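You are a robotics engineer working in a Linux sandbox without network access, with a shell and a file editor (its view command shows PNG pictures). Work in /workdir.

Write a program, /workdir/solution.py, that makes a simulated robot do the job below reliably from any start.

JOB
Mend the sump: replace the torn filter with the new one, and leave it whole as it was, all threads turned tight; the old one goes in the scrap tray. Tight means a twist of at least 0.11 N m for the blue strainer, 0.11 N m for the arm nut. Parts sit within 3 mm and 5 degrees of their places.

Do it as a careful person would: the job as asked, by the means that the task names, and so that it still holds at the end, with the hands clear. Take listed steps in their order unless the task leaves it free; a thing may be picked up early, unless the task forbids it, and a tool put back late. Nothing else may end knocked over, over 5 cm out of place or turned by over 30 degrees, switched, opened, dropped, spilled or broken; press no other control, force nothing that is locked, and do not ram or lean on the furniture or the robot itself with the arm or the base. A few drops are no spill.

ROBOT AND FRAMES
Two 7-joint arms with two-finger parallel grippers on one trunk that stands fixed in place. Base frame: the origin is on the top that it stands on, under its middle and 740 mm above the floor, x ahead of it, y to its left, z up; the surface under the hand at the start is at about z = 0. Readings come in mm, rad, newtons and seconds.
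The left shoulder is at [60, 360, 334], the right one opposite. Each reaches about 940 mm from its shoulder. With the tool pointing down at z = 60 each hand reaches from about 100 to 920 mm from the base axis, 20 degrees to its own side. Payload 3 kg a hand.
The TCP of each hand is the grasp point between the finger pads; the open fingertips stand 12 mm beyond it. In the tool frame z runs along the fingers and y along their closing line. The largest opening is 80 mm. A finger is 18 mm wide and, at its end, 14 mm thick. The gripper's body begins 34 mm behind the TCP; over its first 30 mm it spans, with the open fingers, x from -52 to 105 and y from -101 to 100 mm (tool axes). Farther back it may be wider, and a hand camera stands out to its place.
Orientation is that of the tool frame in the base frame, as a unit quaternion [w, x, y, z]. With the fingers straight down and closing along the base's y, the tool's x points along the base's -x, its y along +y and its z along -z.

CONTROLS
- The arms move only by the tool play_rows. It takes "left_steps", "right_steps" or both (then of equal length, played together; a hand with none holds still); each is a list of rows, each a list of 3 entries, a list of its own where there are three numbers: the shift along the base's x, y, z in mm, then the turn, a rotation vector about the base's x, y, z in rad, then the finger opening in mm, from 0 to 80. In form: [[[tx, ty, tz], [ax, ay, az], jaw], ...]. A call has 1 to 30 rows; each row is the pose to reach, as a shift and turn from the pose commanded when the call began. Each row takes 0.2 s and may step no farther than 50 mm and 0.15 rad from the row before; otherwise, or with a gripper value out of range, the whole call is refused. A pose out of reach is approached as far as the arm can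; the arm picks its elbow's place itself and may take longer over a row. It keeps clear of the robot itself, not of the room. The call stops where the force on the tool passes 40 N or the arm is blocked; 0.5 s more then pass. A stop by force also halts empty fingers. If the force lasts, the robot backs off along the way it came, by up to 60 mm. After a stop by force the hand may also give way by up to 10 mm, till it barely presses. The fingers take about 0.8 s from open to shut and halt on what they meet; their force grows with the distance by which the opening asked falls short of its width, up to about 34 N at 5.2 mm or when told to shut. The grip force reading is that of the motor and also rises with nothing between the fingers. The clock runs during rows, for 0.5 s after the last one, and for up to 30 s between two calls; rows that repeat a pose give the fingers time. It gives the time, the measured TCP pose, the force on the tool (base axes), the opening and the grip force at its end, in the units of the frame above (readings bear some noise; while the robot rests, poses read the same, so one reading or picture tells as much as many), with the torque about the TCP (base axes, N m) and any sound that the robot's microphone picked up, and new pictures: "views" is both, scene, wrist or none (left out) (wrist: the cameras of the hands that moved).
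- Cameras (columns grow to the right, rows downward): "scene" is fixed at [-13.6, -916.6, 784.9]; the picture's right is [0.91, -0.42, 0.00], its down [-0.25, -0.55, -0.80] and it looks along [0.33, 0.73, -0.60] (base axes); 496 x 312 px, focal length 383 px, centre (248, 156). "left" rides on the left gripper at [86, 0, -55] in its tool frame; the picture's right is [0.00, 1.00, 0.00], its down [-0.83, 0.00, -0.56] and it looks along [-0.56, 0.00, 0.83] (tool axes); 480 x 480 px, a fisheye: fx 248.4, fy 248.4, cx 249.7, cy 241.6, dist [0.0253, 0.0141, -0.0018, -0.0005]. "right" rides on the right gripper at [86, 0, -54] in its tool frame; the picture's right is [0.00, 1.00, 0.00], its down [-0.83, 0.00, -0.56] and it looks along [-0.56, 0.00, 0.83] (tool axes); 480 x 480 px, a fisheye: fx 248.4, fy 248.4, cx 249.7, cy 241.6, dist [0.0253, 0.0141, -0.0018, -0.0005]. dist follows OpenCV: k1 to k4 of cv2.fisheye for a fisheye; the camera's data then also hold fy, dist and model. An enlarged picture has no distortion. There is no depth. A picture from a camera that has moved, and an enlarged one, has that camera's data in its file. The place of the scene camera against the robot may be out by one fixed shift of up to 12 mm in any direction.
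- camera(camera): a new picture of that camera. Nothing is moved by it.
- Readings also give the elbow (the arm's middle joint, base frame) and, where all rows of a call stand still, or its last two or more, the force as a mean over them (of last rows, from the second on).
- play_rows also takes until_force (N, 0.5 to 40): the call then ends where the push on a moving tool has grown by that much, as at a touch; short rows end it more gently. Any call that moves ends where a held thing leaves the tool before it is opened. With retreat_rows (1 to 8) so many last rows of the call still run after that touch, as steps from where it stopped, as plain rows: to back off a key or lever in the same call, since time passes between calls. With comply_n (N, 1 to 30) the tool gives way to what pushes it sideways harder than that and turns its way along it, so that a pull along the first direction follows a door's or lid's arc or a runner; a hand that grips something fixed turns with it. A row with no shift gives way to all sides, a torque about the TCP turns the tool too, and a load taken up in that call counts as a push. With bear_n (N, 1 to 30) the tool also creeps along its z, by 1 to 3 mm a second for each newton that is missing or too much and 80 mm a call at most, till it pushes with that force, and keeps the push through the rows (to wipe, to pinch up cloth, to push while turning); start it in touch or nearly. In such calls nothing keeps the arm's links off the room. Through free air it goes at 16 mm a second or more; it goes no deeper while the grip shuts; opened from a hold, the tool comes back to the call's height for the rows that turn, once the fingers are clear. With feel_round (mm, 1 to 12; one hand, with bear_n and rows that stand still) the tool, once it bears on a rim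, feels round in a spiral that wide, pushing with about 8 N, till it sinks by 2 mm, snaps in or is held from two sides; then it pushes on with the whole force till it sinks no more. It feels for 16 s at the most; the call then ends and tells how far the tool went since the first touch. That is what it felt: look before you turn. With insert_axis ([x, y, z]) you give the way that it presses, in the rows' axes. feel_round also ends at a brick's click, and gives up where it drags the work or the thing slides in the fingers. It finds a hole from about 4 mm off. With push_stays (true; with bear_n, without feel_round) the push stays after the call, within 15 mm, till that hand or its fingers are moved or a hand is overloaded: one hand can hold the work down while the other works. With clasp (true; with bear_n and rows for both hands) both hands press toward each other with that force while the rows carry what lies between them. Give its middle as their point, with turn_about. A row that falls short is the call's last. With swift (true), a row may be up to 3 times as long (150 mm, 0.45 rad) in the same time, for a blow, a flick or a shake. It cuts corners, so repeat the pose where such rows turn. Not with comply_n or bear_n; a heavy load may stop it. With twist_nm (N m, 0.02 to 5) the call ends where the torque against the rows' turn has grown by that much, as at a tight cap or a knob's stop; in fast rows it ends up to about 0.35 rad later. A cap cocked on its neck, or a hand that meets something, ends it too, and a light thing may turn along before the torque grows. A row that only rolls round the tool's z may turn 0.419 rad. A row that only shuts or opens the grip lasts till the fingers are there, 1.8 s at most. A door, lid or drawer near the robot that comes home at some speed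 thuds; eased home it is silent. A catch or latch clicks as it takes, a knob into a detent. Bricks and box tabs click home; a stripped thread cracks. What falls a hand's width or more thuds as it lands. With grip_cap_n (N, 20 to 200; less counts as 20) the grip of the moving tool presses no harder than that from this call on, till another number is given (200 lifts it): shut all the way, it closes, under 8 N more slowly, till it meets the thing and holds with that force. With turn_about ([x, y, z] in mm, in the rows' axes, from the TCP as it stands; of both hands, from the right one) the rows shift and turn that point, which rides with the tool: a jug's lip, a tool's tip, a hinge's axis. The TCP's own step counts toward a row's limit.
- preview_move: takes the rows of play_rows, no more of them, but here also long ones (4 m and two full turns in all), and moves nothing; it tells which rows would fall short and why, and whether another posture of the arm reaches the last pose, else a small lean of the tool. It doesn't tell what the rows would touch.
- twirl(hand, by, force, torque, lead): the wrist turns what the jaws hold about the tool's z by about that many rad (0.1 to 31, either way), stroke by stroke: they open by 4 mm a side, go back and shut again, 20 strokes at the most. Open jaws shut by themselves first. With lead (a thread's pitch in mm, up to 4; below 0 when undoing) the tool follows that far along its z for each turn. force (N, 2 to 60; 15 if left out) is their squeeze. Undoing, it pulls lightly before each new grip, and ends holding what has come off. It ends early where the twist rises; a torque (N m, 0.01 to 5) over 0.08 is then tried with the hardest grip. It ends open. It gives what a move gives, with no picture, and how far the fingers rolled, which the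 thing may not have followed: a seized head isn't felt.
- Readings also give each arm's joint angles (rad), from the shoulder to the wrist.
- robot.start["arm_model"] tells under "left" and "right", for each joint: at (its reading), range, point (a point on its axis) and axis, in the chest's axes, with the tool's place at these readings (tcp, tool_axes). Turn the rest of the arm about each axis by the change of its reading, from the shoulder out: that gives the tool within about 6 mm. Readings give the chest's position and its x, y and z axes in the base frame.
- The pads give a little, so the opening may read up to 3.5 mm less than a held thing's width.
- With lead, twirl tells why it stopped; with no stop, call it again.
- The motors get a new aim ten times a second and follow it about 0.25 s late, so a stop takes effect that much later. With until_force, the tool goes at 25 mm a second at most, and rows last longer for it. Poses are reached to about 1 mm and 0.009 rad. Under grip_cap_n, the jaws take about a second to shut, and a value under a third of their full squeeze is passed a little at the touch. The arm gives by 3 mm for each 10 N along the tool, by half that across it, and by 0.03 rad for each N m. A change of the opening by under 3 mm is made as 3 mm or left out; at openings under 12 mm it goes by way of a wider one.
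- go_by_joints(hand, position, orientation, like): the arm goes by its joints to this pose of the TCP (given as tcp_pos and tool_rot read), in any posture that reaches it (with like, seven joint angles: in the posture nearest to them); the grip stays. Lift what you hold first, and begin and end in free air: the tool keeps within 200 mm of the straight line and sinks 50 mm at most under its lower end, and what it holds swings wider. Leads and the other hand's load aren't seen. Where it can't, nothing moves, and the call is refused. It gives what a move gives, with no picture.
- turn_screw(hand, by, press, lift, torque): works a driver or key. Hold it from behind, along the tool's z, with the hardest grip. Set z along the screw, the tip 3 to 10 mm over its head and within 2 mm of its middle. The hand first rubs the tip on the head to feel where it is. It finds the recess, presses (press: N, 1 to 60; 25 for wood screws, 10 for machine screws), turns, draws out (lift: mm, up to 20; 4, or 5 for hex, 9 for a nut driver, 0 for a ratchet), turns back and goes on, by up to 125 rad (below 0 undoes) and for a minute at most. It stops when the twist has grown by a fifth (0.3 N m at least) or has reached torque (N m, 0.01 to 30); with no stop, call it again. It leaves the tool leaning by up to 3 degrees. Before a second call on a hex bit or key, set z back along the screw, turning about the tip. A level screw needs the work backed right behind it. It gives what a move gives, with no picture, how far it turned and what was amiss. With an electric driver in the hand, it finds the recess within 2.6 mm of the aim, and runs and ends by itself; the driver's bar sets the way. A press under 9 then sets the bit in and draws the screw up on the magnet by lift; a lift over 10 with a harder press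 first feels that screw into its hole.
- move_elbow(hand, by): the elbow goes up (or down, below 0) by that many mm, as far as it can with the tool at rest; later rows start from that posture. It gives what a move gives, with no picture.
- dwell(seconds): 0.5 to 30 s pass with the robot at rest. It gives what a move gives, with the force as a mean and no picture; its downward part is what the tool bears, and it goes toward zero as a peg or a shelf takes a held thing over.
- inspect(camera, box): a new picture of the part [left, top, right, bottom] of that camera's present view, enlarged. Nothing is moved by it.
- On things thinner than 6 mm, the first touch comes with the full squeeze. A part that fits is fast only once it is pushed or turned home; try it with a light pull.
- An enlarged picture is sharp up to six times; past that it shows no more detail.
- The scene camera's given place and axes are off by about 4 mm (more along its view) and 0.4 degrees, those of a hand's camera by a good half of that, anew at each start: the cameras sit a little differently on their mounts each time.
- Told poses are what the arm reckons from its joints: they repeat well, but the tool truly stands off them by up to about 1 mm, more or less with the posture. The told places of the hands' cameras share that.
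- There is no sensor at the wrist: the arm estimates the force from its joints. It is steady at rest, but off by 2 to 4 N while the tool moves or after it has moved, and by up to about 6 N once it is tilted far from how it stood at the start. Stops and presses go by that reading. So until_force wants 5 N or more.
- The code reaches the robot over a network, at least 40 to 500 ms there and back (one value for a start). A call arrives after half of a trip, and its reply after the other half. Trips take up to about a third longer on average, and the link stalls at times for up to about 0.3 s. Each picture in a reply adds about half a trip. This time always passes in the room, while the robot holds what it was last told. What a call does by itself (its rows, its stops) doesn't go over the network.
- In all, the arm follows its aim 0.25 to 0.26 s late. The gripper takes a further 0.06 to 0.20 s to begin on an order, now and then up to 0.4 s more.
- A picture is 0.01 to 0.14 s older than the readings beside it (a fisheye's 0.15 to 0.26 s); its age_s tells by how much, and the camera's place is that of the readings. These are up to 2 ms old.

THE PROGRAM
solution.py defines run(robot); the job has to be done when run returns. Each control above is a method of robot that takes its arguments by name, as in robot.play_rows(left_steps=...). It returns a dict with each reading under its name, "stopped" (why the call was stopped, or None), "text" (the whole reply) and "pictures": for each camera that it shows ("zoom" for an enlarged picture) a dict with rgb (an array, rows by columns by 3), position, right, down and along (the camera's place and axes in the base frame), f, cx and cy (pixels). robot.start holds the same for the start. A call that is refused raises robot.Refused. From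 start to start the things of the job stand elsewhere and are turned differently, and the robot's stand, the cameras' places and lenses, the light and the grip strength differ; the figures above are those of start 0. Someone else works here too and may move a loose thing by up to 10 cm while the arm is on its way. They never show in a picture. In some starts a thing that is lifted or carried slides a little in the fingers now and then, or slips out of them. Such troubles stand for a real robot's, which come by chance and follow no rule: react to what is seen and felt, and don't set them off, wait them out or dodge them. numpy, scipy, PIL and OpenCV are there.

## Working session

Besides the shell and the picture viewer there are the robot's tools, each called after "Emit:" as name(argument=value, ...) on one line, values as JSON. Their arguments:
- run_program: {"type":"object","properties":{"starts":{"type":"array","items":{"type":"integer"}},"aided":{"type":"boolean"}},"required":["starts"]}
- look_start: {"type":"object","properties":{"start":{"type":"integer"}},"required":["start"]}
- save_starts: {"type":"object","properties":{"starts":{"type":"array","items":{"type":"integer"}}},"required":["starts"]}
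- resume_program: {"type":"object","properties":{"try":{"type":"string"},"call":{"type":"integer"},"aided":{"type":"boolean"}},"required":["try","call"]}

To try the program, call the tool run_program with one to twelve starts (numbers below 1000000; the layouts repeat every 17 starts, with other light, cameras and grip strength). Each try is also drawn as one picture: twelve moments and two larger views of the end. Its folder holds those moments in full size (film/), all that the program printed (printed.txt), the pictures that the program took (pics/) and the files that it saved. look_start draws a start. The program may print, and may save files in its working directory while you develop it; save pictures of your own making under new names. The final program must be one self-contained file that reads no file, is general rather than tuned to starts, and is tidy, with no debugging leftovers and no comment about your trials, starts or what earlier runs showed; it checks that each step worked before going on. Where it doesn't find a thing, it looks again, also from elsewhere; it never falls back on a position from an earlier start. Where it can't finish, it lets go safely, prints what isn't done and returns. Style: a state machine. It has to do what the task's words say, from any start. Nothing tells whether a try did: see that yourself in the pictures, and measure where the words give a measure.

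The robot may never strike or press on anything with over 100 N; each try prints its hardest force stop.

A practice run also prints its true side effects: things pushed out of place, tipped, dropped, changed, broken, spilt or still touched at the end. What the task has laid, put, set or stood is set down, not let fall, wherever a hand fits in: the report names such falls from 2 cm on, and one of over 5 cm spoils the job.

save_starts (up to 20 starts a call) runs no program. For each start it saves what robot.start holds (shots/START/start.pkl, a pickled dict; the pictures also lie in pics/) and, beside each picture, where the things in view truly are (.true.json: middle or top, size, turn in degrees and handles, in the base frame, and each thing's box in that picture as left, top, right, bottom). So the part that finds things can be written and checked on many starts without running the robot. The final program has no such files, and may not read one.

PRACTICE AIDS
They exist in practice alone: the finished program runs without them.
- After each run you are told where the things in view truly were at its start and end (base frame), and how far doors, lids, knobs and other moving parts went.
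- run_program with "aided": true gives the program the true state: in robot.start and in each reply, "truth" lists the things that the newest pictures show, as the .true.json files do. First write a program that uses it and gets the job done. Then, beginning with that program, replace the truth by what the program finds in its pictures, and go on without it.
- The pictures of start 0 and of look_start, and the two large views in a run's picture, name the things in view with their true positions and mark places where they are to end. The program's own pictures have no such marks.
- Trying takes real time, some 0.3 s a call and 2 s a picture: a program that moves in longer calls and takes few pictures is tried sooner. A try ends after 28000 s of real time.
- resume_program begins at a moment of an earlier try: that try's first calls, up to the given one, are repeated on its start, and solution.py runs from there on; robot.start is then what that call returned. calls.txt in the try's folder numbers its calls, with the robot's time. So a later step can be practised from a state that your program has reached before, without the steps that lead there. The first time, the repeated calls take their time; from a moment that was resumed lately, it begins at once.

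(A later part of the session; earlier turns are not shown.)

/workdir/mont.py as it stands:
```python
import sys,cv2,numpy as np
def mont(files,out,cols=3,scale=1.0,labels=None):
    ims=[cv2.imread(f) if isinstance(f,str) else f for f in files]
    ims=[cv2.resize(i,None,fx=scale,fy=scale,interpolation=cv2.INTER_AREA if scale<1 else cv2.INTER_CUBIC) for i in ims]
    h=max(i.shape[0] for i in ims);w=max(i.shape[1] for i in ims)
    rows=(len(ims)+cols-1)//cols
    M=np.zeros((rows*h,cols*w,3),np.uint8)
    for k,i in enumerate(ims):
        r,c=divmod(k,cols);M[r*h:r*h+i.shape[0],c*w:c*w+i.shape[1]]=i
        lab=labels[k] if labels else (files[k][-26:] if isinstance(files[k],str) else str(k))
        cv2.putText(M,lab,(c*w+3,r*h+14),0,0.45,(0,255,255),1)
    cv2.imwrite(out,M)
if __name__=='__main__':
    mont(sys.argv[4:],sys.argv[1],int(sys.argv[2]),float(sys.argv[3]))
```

View /workdir/tmp/a.png

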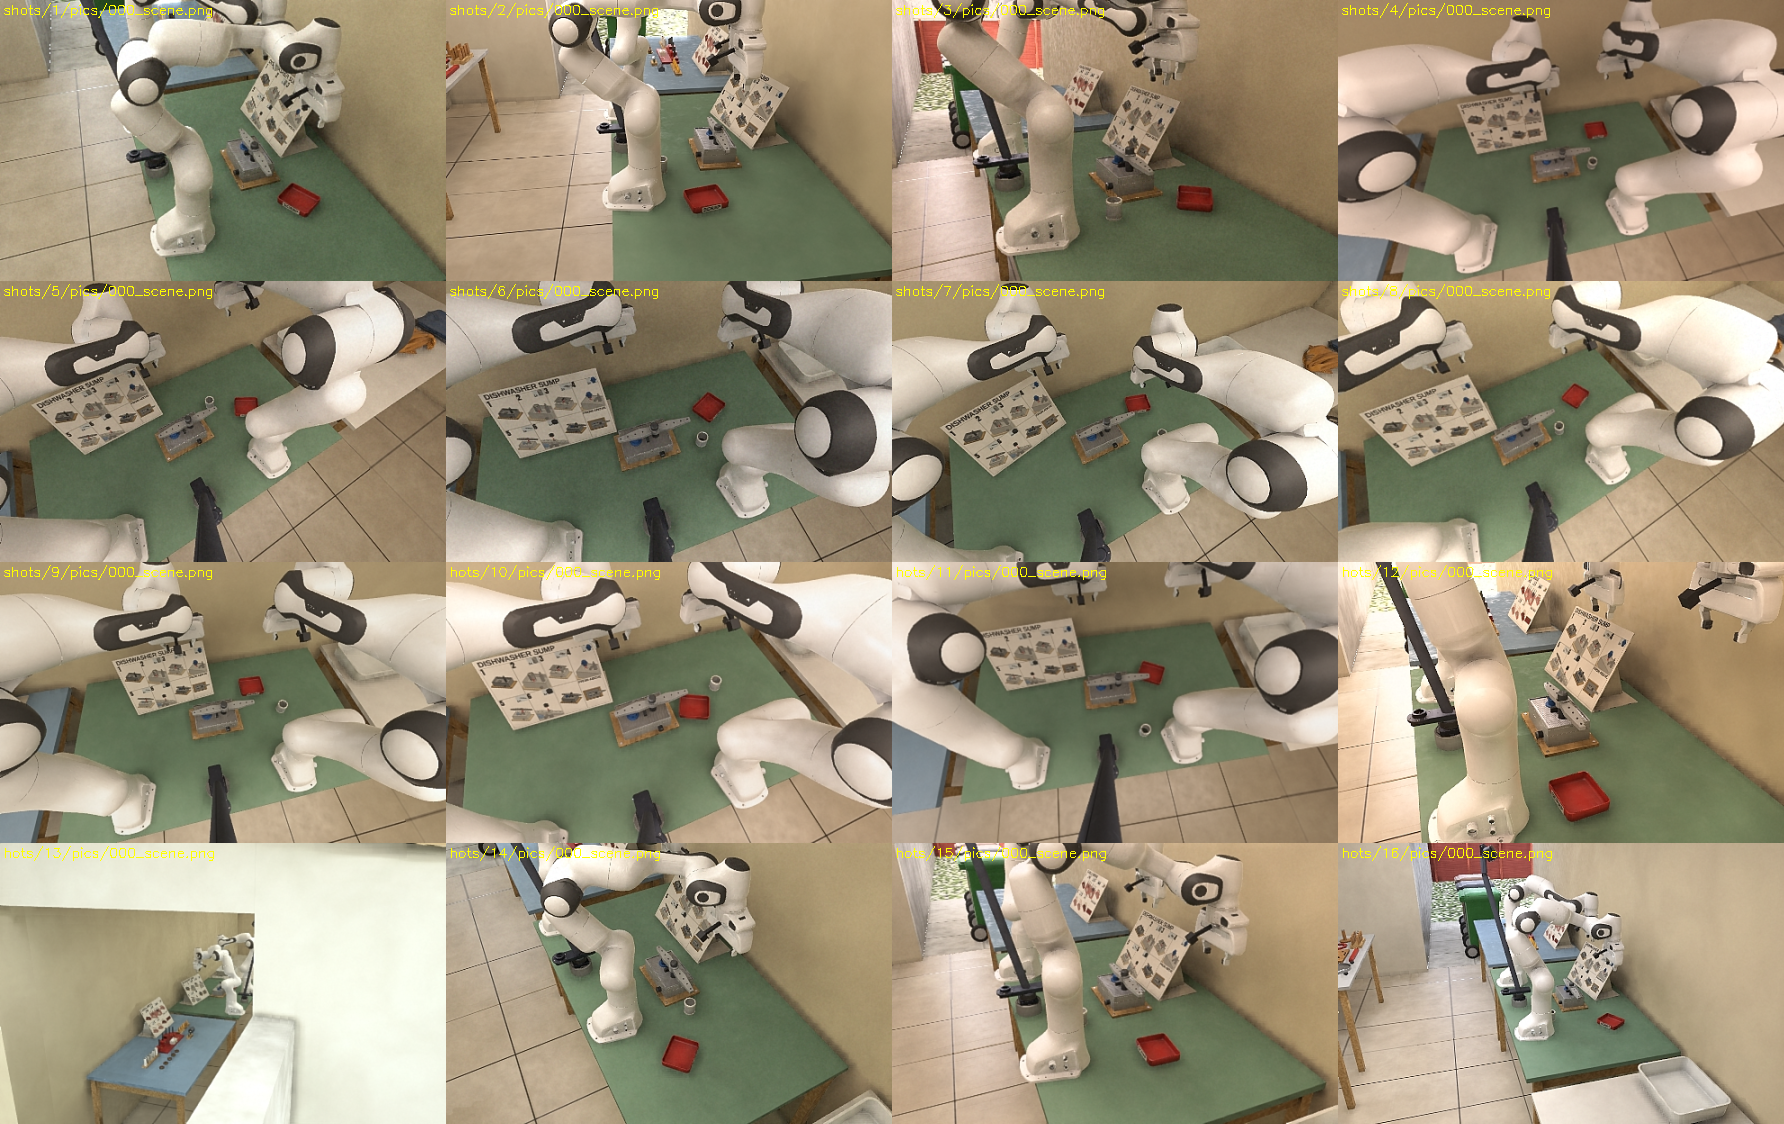

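View /workdir/tmp/b.png

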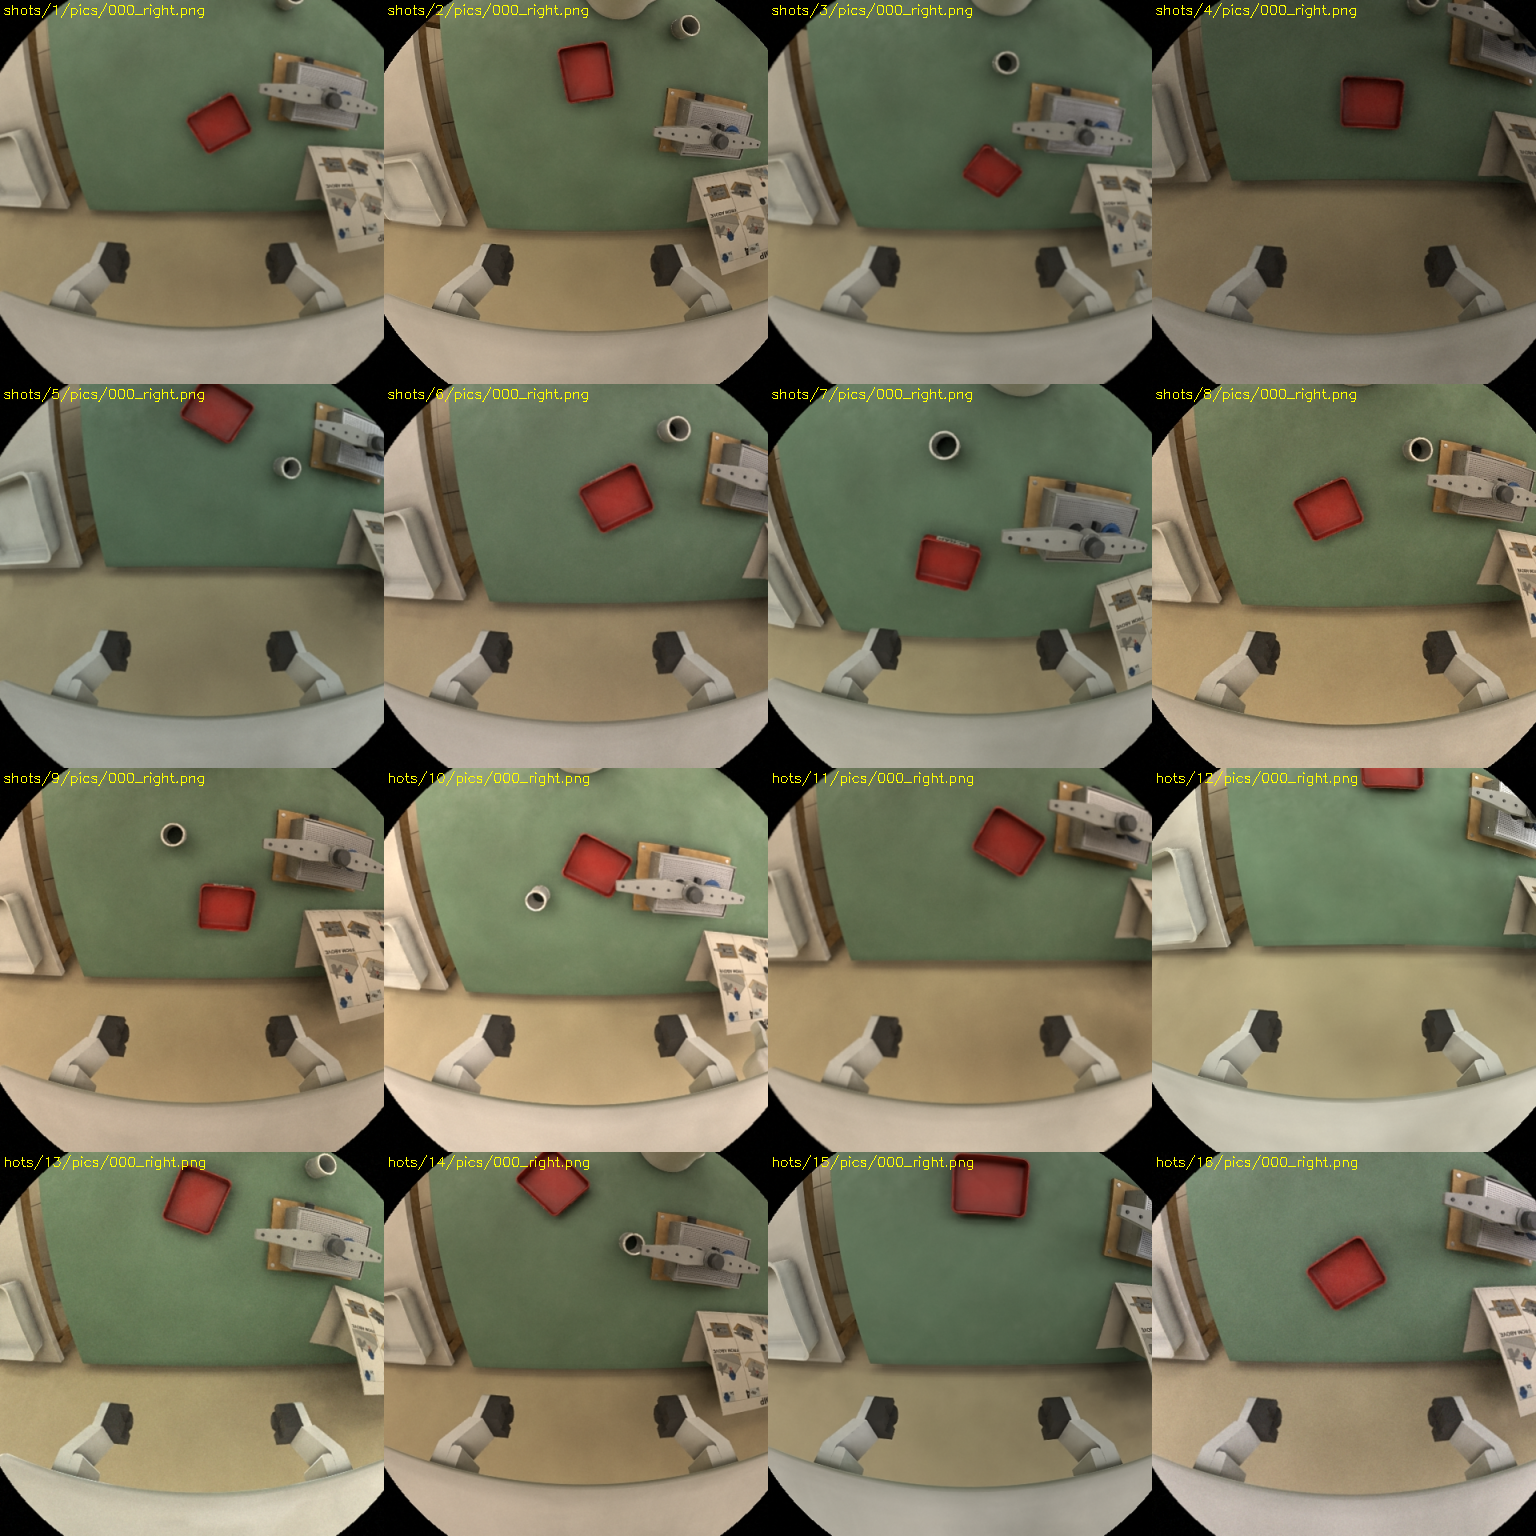

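```bash
cd /workdir; cat > base_x.py <<'E'
import numpy as np, cv2, pickle, math, os
from scipy.spatial.transform import Rotation as Rot
DOWN=np.array([[-1,0,0],[0,1,0],[0,0,-1.]])
def q2m(q): return Rot.from_quat([q[1],q[2],q[3],q[0]]).as_matrix()
def rz(a): return Rot.from_rotvec([0,0,a]).as_matrix()
def ry(a): return Rot.from_rotvec([0,a,0]).as_matrix()
def rx(a): return Rot.from_rotvec([a,0,0]).as_matrix()
class X:
    def __init__(s,robot):
        s.r=robot; s.last=robot.start; s.jaw={h:80 for h in('left','right')}; s.n=0
        s.cmd={h:s.pose(h) for h in ('left','right')}
    def pose(s,h): return np.array(s.last[h+'_tcp_pos']),q2m(s.last[h+'_tool_rot'])
    def show(s,h,tag=''):
        l=s.last
        print(tag,'t',l['clock'],'p',l[h+'_tcp_pos'],'rv',np.round(Rot.from_matrix(q2m(l[h+'_tool_rot'])@DOWN.T).as_rotvec(),3),'F',l[h+'_force'],'T',l[h+'_wrist_torque'],'o',l[h+'_opening'],'g',l[h+'_grip_force'],'J',l[h+'_joint angles'],'stop',l['stopped'])
        extra=[x for x in l['text'].split('\n') if not x.startswith(('left_','right_','clock','chest'))]
        if extra: print('     >>',extra)
    def move(s,h,p=None,R=None,jaw=None,step=40,astep=0.14,hold=0,tag='move',**kw):
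        p0,R0=s.pose(h)
        p=p0 if p is None else np.array(p,float); R=R0 if R is None else R
        if jaw is not None: s.jaw[h]=jaw
        d=p-p0; a=Rot.from_matrix(R@R0.T).as_rotvec()
        n=max(1,int(np.ceil(max(np.linalg.norm(d)/step,np.linalg.norm(a)/astep))))
        if n+hold>30:
            k=25/n
            s.move(h,p0+d*k,Rot.from_rotvec(a*k).as_matrix()@R0,step=step,astep=astep,tag=tag,**kw)
            if s.last['stopped']: return s.last
            return s.move(h,p,R,step=step,astep=astep,hold=hold,tag=tag,**kw)
        rows=[[list(map(float,d*min(i,n)/n)),list(map(float,a*min(i,n)/n)),s.jaw[h]] for i in range(1,n+1+hold)]
        s.last=s.r.play_rows(**{h+'_steps':rows},**kw); s.show(h,tag); return s.last
    def pic(s,cam,name,box=None):
        r=s.r.camera(camera=cam) if box is None else s.r.inspect(camera=cam,box=box)
        p=list(r['pictures'].values())[0]
        cv2.imwrite(name+'.png',p['rgb'][:,:,::-1])
        d=dict(p); d['reply']={k:v for k,v in r.items() if k!='pictures'}; d['last']={k:v for k,v in s.last.items() if k!='pictures'}
        pickle.dump(d,open(name+'.pkl','wb')); return p
E
cat base_x.py > solution.py; cat >> solution.py <<'E'
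def run(robot):
    print(os.getcwd(), os.listdir('.'), os.path.exists('/workdir/mont.py'))
    x=X(robot)
    x.move('left',[330,170,330],DOWN)
    x.move('left',[380,170,270],ry(-0.35)@DOWN)
    x.pic('left','leaf')
    for i,b in enumerate([[60,60,260,260],[220,60,420,260],[60,160,260,360],[220,160,420,360]]):
        x.pic('left',f'leaf{i}',b)
    r=robot.camera(camera='left'); print(r['text'],r.keys())
    x.move('left',[300,350,400],DOWN)
    x.move('right',[400,-60,330],DOWN)
    x.pic('right','top')
    x.move('right',[330,-60,230],DOWN)
    x.pic('right','top2')
    x.pic('right','top2z',[120,60,400,340])
    x.move('right',[250,-60,150],ry(-0.4)@DOWN)
    x.pic('right','side')
    x.pic('right','sidez',[120,100,400,380])
    x.move('right',[250,-60,250],DOWN)
    x.move('right',[270,-309,130],DOWN)
    x.pic('right','fil')
E
```

```text
(no output)
```

Emit:
run_program(starts=[0], aided=true)

```text
start 0: the program ran to its end; ended at 16 s after 20 calls; force stops 0; side effects: none; picture: runs/002_start0/film.png
truly, at the start (base frame, mm): filter middle [252.0, -309.0, 29.0], turned 118.0 degrees; steel screen middle [320.0, -50.0, 81.0], turned -90.0 degrees; spray arm middle [320.0, -95.0, 123.0], turned -90.0 degrees; blue strainer middle [320.0, -10.0, 72.0], turned -90.0 degrees; arm nut middle [320.0, -95.0, 146.0], turned -90.0 degrees; scrap tray top [361.0, -405.0, 4.0], turned -95.0 degrees; sump leaflet middle [564.0, 181.0, 133.0], turned -84.0 degrees; scrap tray middle [361.0, -405.0, 14.0], turned -95.0 degrees
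truly, at the end (base frame, mm): filter middle [252.0, -309.0, 29.0], turned 118.0 degrees; steel screen middle [320.0, -50.0, 81.0], turned -90.0 degrees; spray arm middle [320.0, -95.0, 123.0], turned -90.0 degrees; blue strainer middle [320.0, -10.0, 72.0], turned -90.0 degrees; arm nut middle [320.0, -95.0, 146.0], turned -90.0 degrees; scrap tray top [361.0, -405.0, 4.0], turned -95.0 degrees; scrap tray middle [361.0, -405.0, 14.0], turned -95.0 degrees; sump leaflet middle [564.0, 181.0, 133.0], turned -84.0 degrees
/workdir/runs/002_start0 ['.link', 'solution.py', 'printed.txt', 'pics'] True
move t 2.1 p [329.8, 169.8, 329.7] rv [-0.004 -0.002  0.   ] F [1.1, -2.7, 1.6] T [0.43, 0.19, -0.1] o 80.0 g 0.1 J [0.456, -0.707, 0.147, 2.719, 0.106, 1.122, 0.522] stop None
     >> ["left joints allow a turn about the tool's z of: [5.236, -2.269]"]
move t 3.4 p [380.2, 170.5, 270.6] rv [ 0.002 -0.344  0.004] F [1.5, 2.5, 2.0] T [-0.13, 0.31, -0.17] o 80.0 g 0.1 J [0.332, -0.618, 0.286, 2.911, -0.052, 0.545, 0.635] stop None
     >> ["left joints allow a turn about the tool's z of: [5.061, -2.269]"]
taken dict_keys(['stopped', 'text', 'taken', 'truth', 'pictures'])
move t 5.7 p [299.9, 350.2, 399.3] rv [-0.006 -0.004 -0.002] F [-0.1, 0.0, -1.5] T [0.06, 0.01, 0.0] o 80.0 g 0.1 J [0.246, -1.087, -0.143, 2.73, -0.122, 1.491, 0.185] stop None
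     >> ["left joints allow a turn about the tool's z of: [4.712, -2.618]"]
move t 8.7 p [399.5, -59.6, 330.2] rv [-0.002  0.     0.002] F [-1.4, 0.4, -1.2] T [-0.07, -0.11, 0.13] o 80.0 g 0.0 J [0.094, -0.337, 0.593, 2.375, 0.213, 1.059, 0.553] stop None
     >> ["right joints allow a turn about the tool's z of: [2.094, -4.363]"]
move t 10.1 p [329.9, -60.8, 229.2] rv [ 0.    -0.002  0.002] F [-0.9, 0.6, 0.0] T [-0.01, -0.07, 0.11] o 80.0 g 0.0 J [0.157, -0.358, 0.703, 2.66, 0.325, 0.785, 0.593] stop None
     >> ["right joints allow a turn about the tool's z of: [1.92, -4.538]"]
move t 11.6 p [250.4, -60.5, 150.9] rv [ 0.    -0.399 -0.002] F [-1.1, -0.9, -1.1] T [0.1, 0.01, 0.08] o 80.0 g 0.0 J [0.086, -0.468, 1.23, 2.971, 0.243, 0.232, 1.072] stop None
     >> ["right joints allow a turn about the tool's z of: [1.571, -5.411]"]
move t 12.9 p [250.5, -59.5, 250.4] rv [ 0.008 -0.004  0.004] F [0.2, -0.1, -2.8] T [0.01, -0.03, -0.1] o 80.0 g 0.1 J [0.394, -0.586, 0.642, 2.77, 0.438, 0.902, 0.667] stop None
     >> ["right joints allow a turn about the tool's z of: [1.92, -5.411]"]
move t 15.6 p [262.9, -212.6, 175.7] rv [ 0.     0.004 -0.004] F [-0.7, 2.1, -1.7] T [-0.08, -0.22, -0.1] o 80.0 g 0.1 J [-0.365, -1.723, 1.37, 3.035, 1.388, 1.747, -0.257] stop None
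     >> ['right hand out of reach, approached as far as the arm can: row 5 (row 5: joint 2, 4 at its end (1 is at the shoulder); short by 28.0 mm and 0.0 rad)', "right joints allow a turn about the tool's z of: [2.269, -3.316]"]
```

```bash
cd /workdir/runs/002_start0; ls . pics film; cat calls.txt; python3 ../../mont.py /workdir/tmp/a.png 2 1.5 leaf.png leaf0.png leaf2.png leaf3.png; python3 ../../mont.py /workdir/tmp/b.png 3 1.2 top.png top2.png top2z.png side.png sidez.png fil.png
```

```text
.:
calls.txt
fil.pkl
fil.png
film
film.png
leaf.pkl
leaf.png
leaf0.pkl
leaf0.png
leaf1.pkl
leaf1.png
leaf2.pkl
leaf2.png
leaf3.pkl
leaf3.png
pics
printed.txt
side.pkl
side.png
sidez.pkl
sidez.png
solution.py
top.pkl
top.png
top2.pkl
top2.png
top2z.pkl
top2z.png

film:
00_0s.png
01_0s.png
02_6s.png
03_6s.png
04_6s.png
05_6s.png
06_12s.png
07_12s.png
08_12s.png
09_12s.png
10_16s.png
11_16s.png

pics:
000_left.json
000_left.png
000_right.json
000_right.png
000_scene.json
000_scene.png
003_left.json
003_left.png
004_zoom.json
004_zoom.png
005_zoom.json
005_zoom.png
006_zoom.json
006_zoom.png
007_zoom.json
007_zoom.png
008_left.json
008_left.png
012_right.json
012_right.png
014_right.json
014_right.png
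015_zoom.json
015_zoom.png
018_right.json
018_right.png
019_zoom.json
019_zoom.png
022_right.json
022_right.png
1 2.1 s play_rows
2 3.4 s play_rows
3 3.4 s camera
4 3.5 s inspect
5 3.6 s inspect
6 3.7 s inspect
7 3.8 s inspect
8 3.9 s camera
9 5.7 s play_rows
10 8.7 s play_rows
11 8.7 s camera
12 10.1 s play_rows
13 10.2 s camera
14 10.2 s inspect
15 11.6 s play_rows
16 11.6 s camera
17 11.7 s inspect
18 12.9 s play_rows
19 15.6 s play_rows
20 15.6 s camera
```

View /workdir/tmp/a.png

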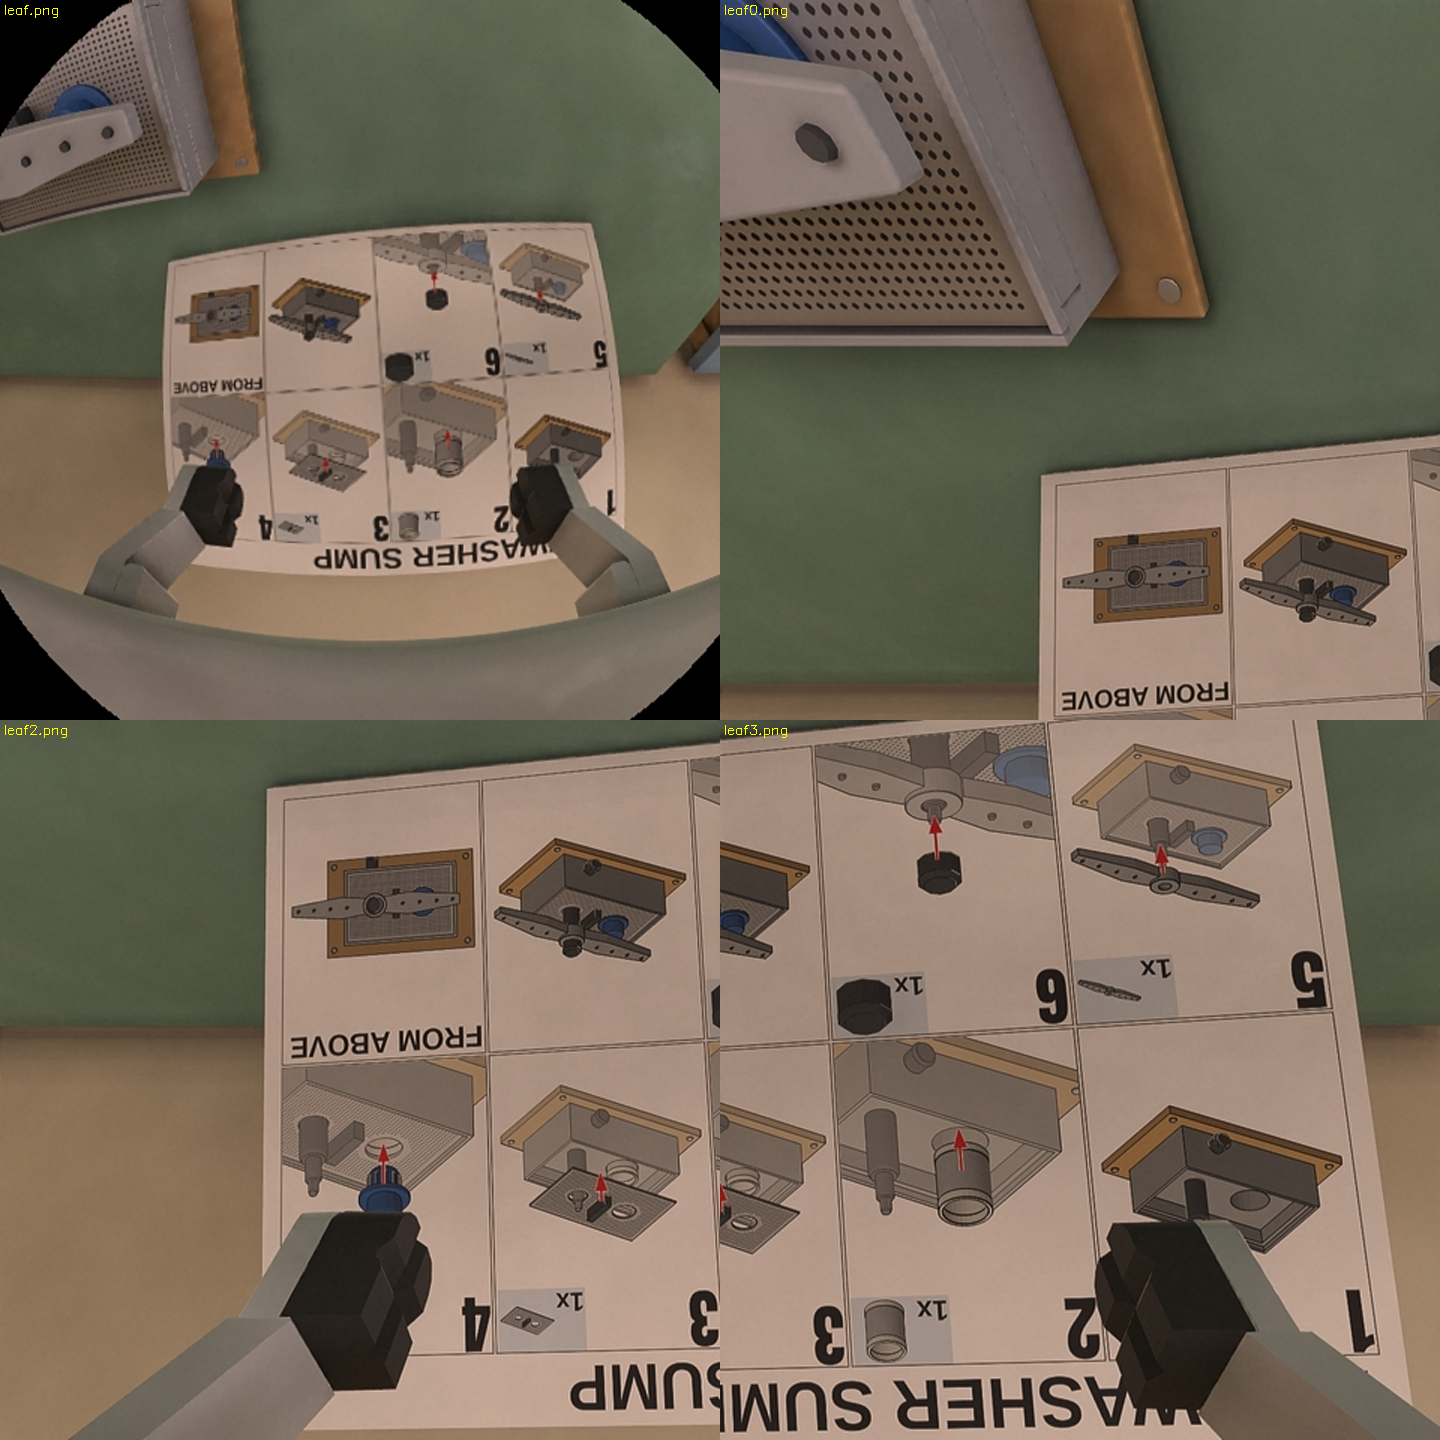

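View /workdir/tmp/b.png

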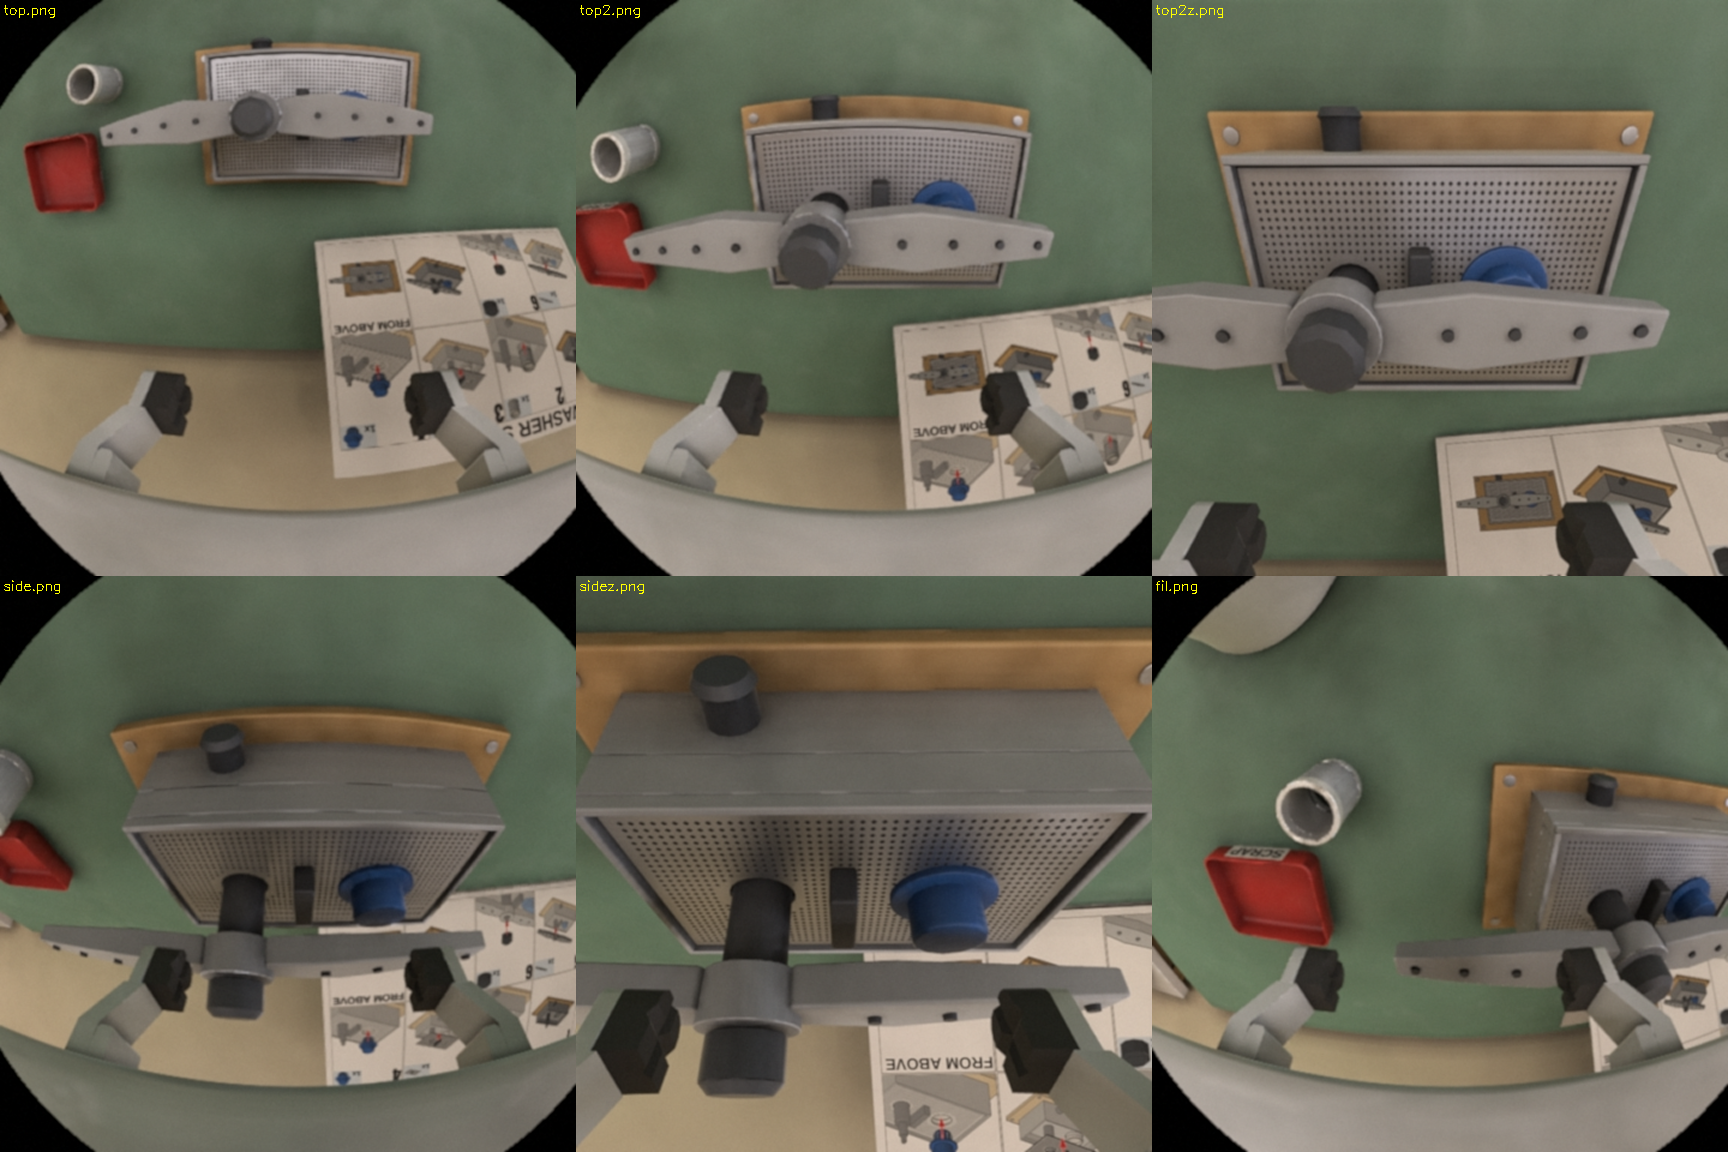

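```bash
cd /workdir; cat base_x.py > solution.py; cat >> solution.py <<'E'
def run(robot):
    x=X(robot)
    x.move('left',[380,-100,300],DOWN)
    # right camera looks along +y, horizontally
    R=rz(math.pi/2)@ry(-0.9)@DOWN
    x.move('right',[400,-400,400],rz(math.pi/2)@DOWN)
    x.move('right',[380,-330,380],R)
    x.pic('right','h0'); x.pic('right','h0z',[140,100,360,320])
    x.pic('scene','s0')
    x.move('left',None,rz(-math.pi/2)@DOWN)
    x.pic('right','h1'); x.pic('right','h1z',[140,100,360,320])
    x.move('left',None,rz(-math.pi/2)@DOWN,jaw=10,hold=4)
    x.pic('right','h2z',[140,100,360,320])
    x.move('left',None,DOWN,jaw=40)
    x.move('left',[380,-100,430],DOWN)
    x.pic('right','h3'); x.pic('right','h3z',[140,40,360,260])
E
```

```text
(no output)
```

Emit:
run_program(starts=[0], aided=true)

```text
start 0: the program ran to its end; ended at 16 s after 15 calls; force stops 0; side effects: none; picture: runs/003_start0/film.png
truly, at the start (base frame, mm): filter middle [252.0, -309.0, 29.0], turned 118.0 degrees; steel screen middle [320.0, -50.0, 81.0], turned -90.0 degrees; spray arm middle [320.0, -95.0, 123.0], turned -90.0 degrees; blue strainer middle [320.0, -10.0, 72.0], turned -90.0 degrees; arm nut middle [320.0, -95.0, 146.0], turned -90.0 degrees; scrap tray top [361.0, -405.0, 4.0], turned -95.0 degrees; sump leaflet middle [564.0, 181.0, 133.0], turned -84.0 degrees; scrap tray middle [361.0, -405.0, 14.0], turned -95.0 degrees
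truly, at the end (base frame, mm): filter middle [252.0, -309.0, 29.0], turned 118.0 degrees; steel screen middle [320.0, -50.0, 81.0], turned -90.0 degrees; spray arm middle [320.0, -95.0, 123.0], turned -90.0 degrees; blue strainer middle [320.0, -10.0, 72.0], turned -90.0 degrees; arm nut middle [320.0, -95.0, 146.0], turned -90.0 degrees; scrap tray top [361.0, -405.0, 4.0], turned -95.0 degrees; scrap tray middle [361.0, -405.0, 14.0], turned -95.0 degrees
move t 1.8 p [380.3, -100.0, 299.7] rv [ 0.002 -0.002  0.002] F [0.2, 1.5, 0.8] T [0.0, -0.03, -0.04] o 80.0 g 0.0 J [0.616, 0.075, 0.353, 2.068, -0.033, 1.004, 0.986] stop None
     >> ["left joints allow a turn about the tool's z of: [4.538, -1.047]"]
move t 4.7 p [399.7, -400.3, 399.5] rv [-0.004  0.     1.574] F [0.5, 0.8, -1.1] T [0.22, -0.24, 0.0] o 80.0 g 0.1 J [0.169, -0.714, -0.23, 2.532, -0.159, 1.311, -1.538] stop None
     >> ["right joints allow a turn about the tool's z of: [4.538, -2.967]"]
move t 6.7 p [380.4, -329.2, 380.8] rv [ 0.713 -0.704  1.454] F [-2.5, 1.9, -0.9] T [0.09, -0.3, -0.34] o 80.0 g 0.1 J [0.379, -0.796, -0.649, 2.681, 0.476, 1.281, -1.829] stop None
     >> ["right joints allow a turn about the tool's z of: [4.189, -2.618]"]
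move t 9.9 p [380.0, -100.3, 299.4] rv [-0.002  0.004 -1.576] F [0.1, 1.1, 2.2] T [-0.06, 0.12, 0.02] o 80.0 g 0.0 J [0.555, 0.079, 0.415, 2.065, -0.037, 1.009, -0.588] stop None
     >> ["left joints allow a turn about the tool's z of: [2.967, -2.618]"]
move t 11.7 p [379.9, -100.3, 299.8] rv [ 0.002 -0.002 -1.565] F [0.6, 1.0, 1.5] T [0.0, 0.06, -0.04] o 9.4 g 0.1 J [0.557, 0.075, 0.415, 2.07, -0.038, 1.0, -0.574] stop None
     >> ["left joints allow a turn about the tool's z of: [2.967, -2.618]"]
move t 14.8 p [379.9, -100.0, 300.4] rv [ 0.    -0.004  0.002] F [1.7, 0.7, 0.5] T [0.01, 0.17, -0.03] o 40.3 g 0.0 J [0.602, 0.072, 0.367, 2.07, -0.033, 1.004, 0.988] stop None
     >> ["left joints allow a turn about the tool's z of: [4.538, -1.047]"]
move t 16.1 p [380.1, -99.1, 429.5] rv [ 0.002  0.002 -0.004] F [-0.7, 0.7, -0.9] T [-0.05, -0.02, -0.07] o 40.3 g 0.1 J [0.592, -0.009, 0.368, 1.827, 0.005, 1.326, 0.956] stop None
     >> ["left joints allow a turn about the tool's z of: [4.538, -1.047]"]
```

```bash
cd /workdir/runs/003_start0; python3 ../../mont.py /workdir/tmp/a.png 3 1.0 h0.png h0z.png h1.png h1z.png h2z.png h3.png
```

```text
(no output)
```

View /workdir/tmp/a.png

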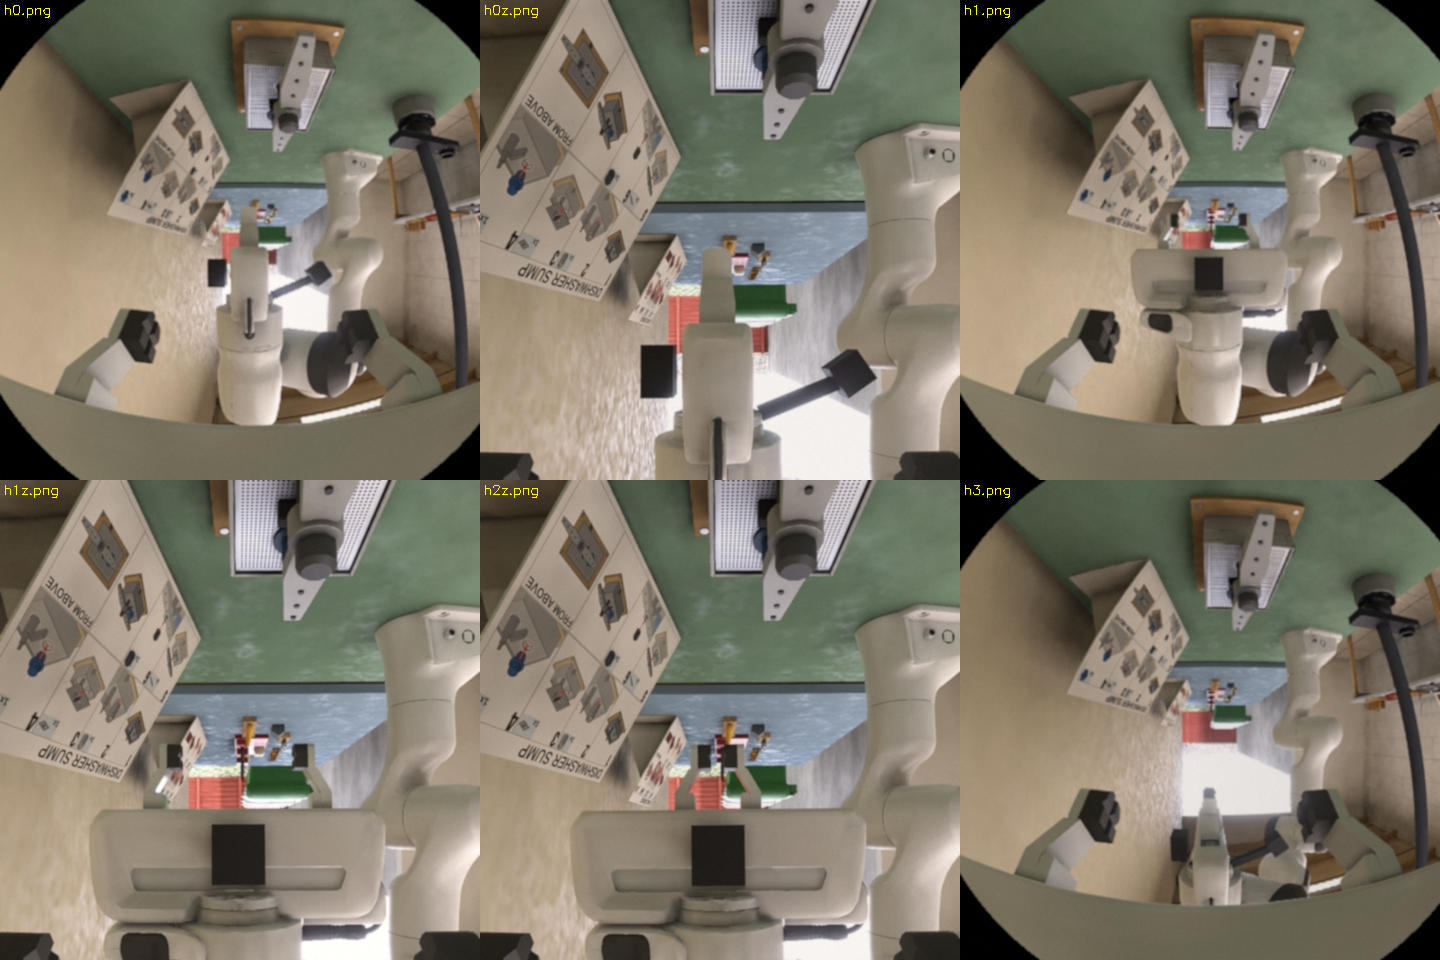

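```bash
cd /workdir; cat >> base_x.py <<'E'
    def call(s,h,name,**kw):
        s.last=getattr(s.r,name)(**kw); s.show(h,name+str(kw)); return s.last
    def truth(s,names=None,cam='scene'):
        r=s.r.camera(camera=cam)
        for t in r.get('truth',{}).get('things',[]) if isinstance(r.get('truth'),dict) else r.get('truth',[]):
            if names is None or any(n in t['name'] for n in names): print('   truth',{k:v for k,v in t.items() if k!='box'})
E
cat base_x.py > solution.py; cat >> solution.py <<'E'
def run(robot):
    x=X(robot);L='left'
    x.move(L,[320,-95,230],DOWN,jaw=50)
    x.move(L,[320,-95,149.5],DOWN,hold=2)
    x.pic(L,'n0')
    x.move(L,jaw=0,hold=4)
    x.truth(['nut','arm'],L)
    x.call(L,'twirl',hand=L,by=-3.0,lead=-2,force=30)
    x.truth(['nut','arm'],L)
    x.call(L,'twirl',hand=L,by=-6.28,lead=-2,force=30)
    x.truth(['nut','arm'],L)
    x.call(L,'twirl',hand=L,by=-25,lead=-2,force=30)
    x.truth(['nut','arm'],L)
    x.pic(L,'n1')
E
```

```text
(no output)
```

Emit:
run_program(starts=[0], aided=true)

```text
start 0: the program ran to its end; ended at 138 s after 12 calls; force stops 0; side effects: none; picture: runs/004_start0/film.png
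truly, at the start (base frame, mm): filter middle [252.0, -309.0, 29.0], turned 118.0 degrees; steel screen middle [320.0, -50.0, 81.0], turned -90.0 degrees; spray arm middle [320.0, -95.0, 123.0], turned -90.0 degrees; blue strainer middle [320.0, -10.0, 72.0], turned -90.0 degrees; arm nut middle [320.0, -95.0, 146.0], turned -90.0 degrees; scrap tray top [361.0, -405.0, 4.0], turned -95.0 degrees; sump leaflet middle [564.0, 181.0, 133.0], turned -84.0 degrees; scrap tray middle [361.0, -405.0, 14.0], turned -95.0 degrees
truly, at the end (base frame, mm): filter middle [252.0, -309.0, 29.0], turned 118.0 degrees; steel screen middle [320.0, -50.0, 81.0], turned -90.0 degrees; spray arm middle [320.0, -95.0, 123.0], turned -90.0 degrees; blue strainer middle [320.0, -10.0, 72.0], turned -90.0 degrees; arm nut middle [320.0, -95.0, 153.0], turned 122.0 degrees; scrap tray top [361.0, -405.0, 4.0], turned -95.0 degrees; scrap tray middle [361.0, -405.0, 14.0], turned -95.0 degrees; sump leaflet middle [564.0, 181.0, 133.0], turned -84.0 degrees
.873]"]
move t 3.8 p [320.2, -95.2, 149.9] rv [0. 0. 0.] F [2.9, 3.0, 2.2] T [-0.28, 0.37, -0.07] o 50.0 g 0.1 J [0.672, 0.236, 0.374, 2.313, -0.147, 0.616, 1.155] stop None
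     >> ["left joints allow a turn about the tool's z of: [5.411, -1.047]"]
move t 5.8 p [320.2, -95.0, 150.0] rv [0. 0. 0.] F [3.0, 4.0, 2.0] T [-0.2, 0.4, -0.01] o 31.3 g 34.2 J [0.672, 0.234, 0.372, 2.313, -0.147, 0.616, 1.155] stop None
     >> ["left joints allow a turn about the tool's z of: [5.411, -1.047]"]
   truth {'name': 'spray arm', 'centre': [320.0, -95.0, 123.0], 'size': [300.0, 40.0, 22.0], 'yaw': -90.0, 'tilt': 0, 'foot_top_z': [112.0, 134.0]}
   truth {'name': 'arm nut', 'centre': [320.0, -95.0, 146.0], 'size': [32.0, 32.0, 21.0], 'yaw': -90.0, 'tilt': 0, 'foot_top_z': [135.0, 156.0]}
twirl{'hand': 'left', 'by': -3.0, 'lead': -2, 'force': 30} t 42.0 p [319.9, -95.0, 151.2] rv [-0.004  0.    -0.152] F [0.3, 0.9, 0.4] T [-0.13, 0.11, -0.14] o 48.4 g 0.0 J [0.66, 0.23, 0.384, 2.316, -0.145, 0.613, 1.0] stop None
     >> ['fingers rolled: -3.002', 'strokes: 4']
   truth {'name': 'spray arm', 'centre': [320.0, -95.0, 123.0], 'size': [300.0, 40.0, 22.0], 'yaw': -90.0, 'tilt': 0, 'foot_top_z': [112.0, 134.0]}
   truth {'name': 'arm nut', 'centre': [320.0, -95.0, 147.0], 'size': [32.0, 32.0, 21.0], 'yaw': 82.0, 'tilt': 0, 'foot_top_z': [136.0, 157.0]}
twirl{'hand': 'left', 'by': -6.28, 'lead': -2, 'force': 30} t 75.8 p [319.7, -95.1, 153.2] rv [ 0.002 -0.008 -0.152] F [0.5, 0.8, 0.6] T [-0.02, 0.0, 0.06] o 48.4 g 0.1 J [0.681, 0.225, 0.365, 2.314, -0.15, 0.621, 1.009] stop None
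     >> ['fingers rolled: -6.283', 'strokes: 3']
   truth {'name': 'spray arm', 'centre': [320.0, -95.0, 123.0], 'size': [300.0, 40.0, 22.0], 'yaw': -90.0, 'tilt': 0, 'foot_top_z': [112.0, 134.0]}
   truth {'name': 'arm nut', 'centre': [320.0, -95.0, 149.0], 'size': [32.0, 32.0, 21.0], 'yaw': 82.0, 'tilt': 0, 'foot_top_z': [138.0, 159.0]}
twirl{'hand': 'left', 'by': -25, 'lead': -2, 'force': 30} t 138.3 p [320.0, -95.0, 156.6] rv [ 0.016 -0.004  0.549] F [2.1, 0.3, 0.3] T [0.01, 0.1, -0.04] o 48.4 g 0.0 J [0.771, 0.216, 0.279, 2.302, -0.112, 0.651, 1.682] stop None
     >> ['fingers rolled: -13.265', 'strokes: 5']
   truth {'name': 'spray arm', 'centre': [320.0, -95.0, 123.0], 'size': [300.0, 40.0, 22.0], 'yaw': -90.0, 'tilt': 0, 'foot_top_z': [112.0, 134.0]}
   truth {'name': 'arm nut', 'centre': [320.0, -95.0, 153.0], 'size': [32.0, 32.0, 21.0], 'yaw': 122.0, 'tilt': 0, 'foot_top_z': [143.0, 164.0]}
```

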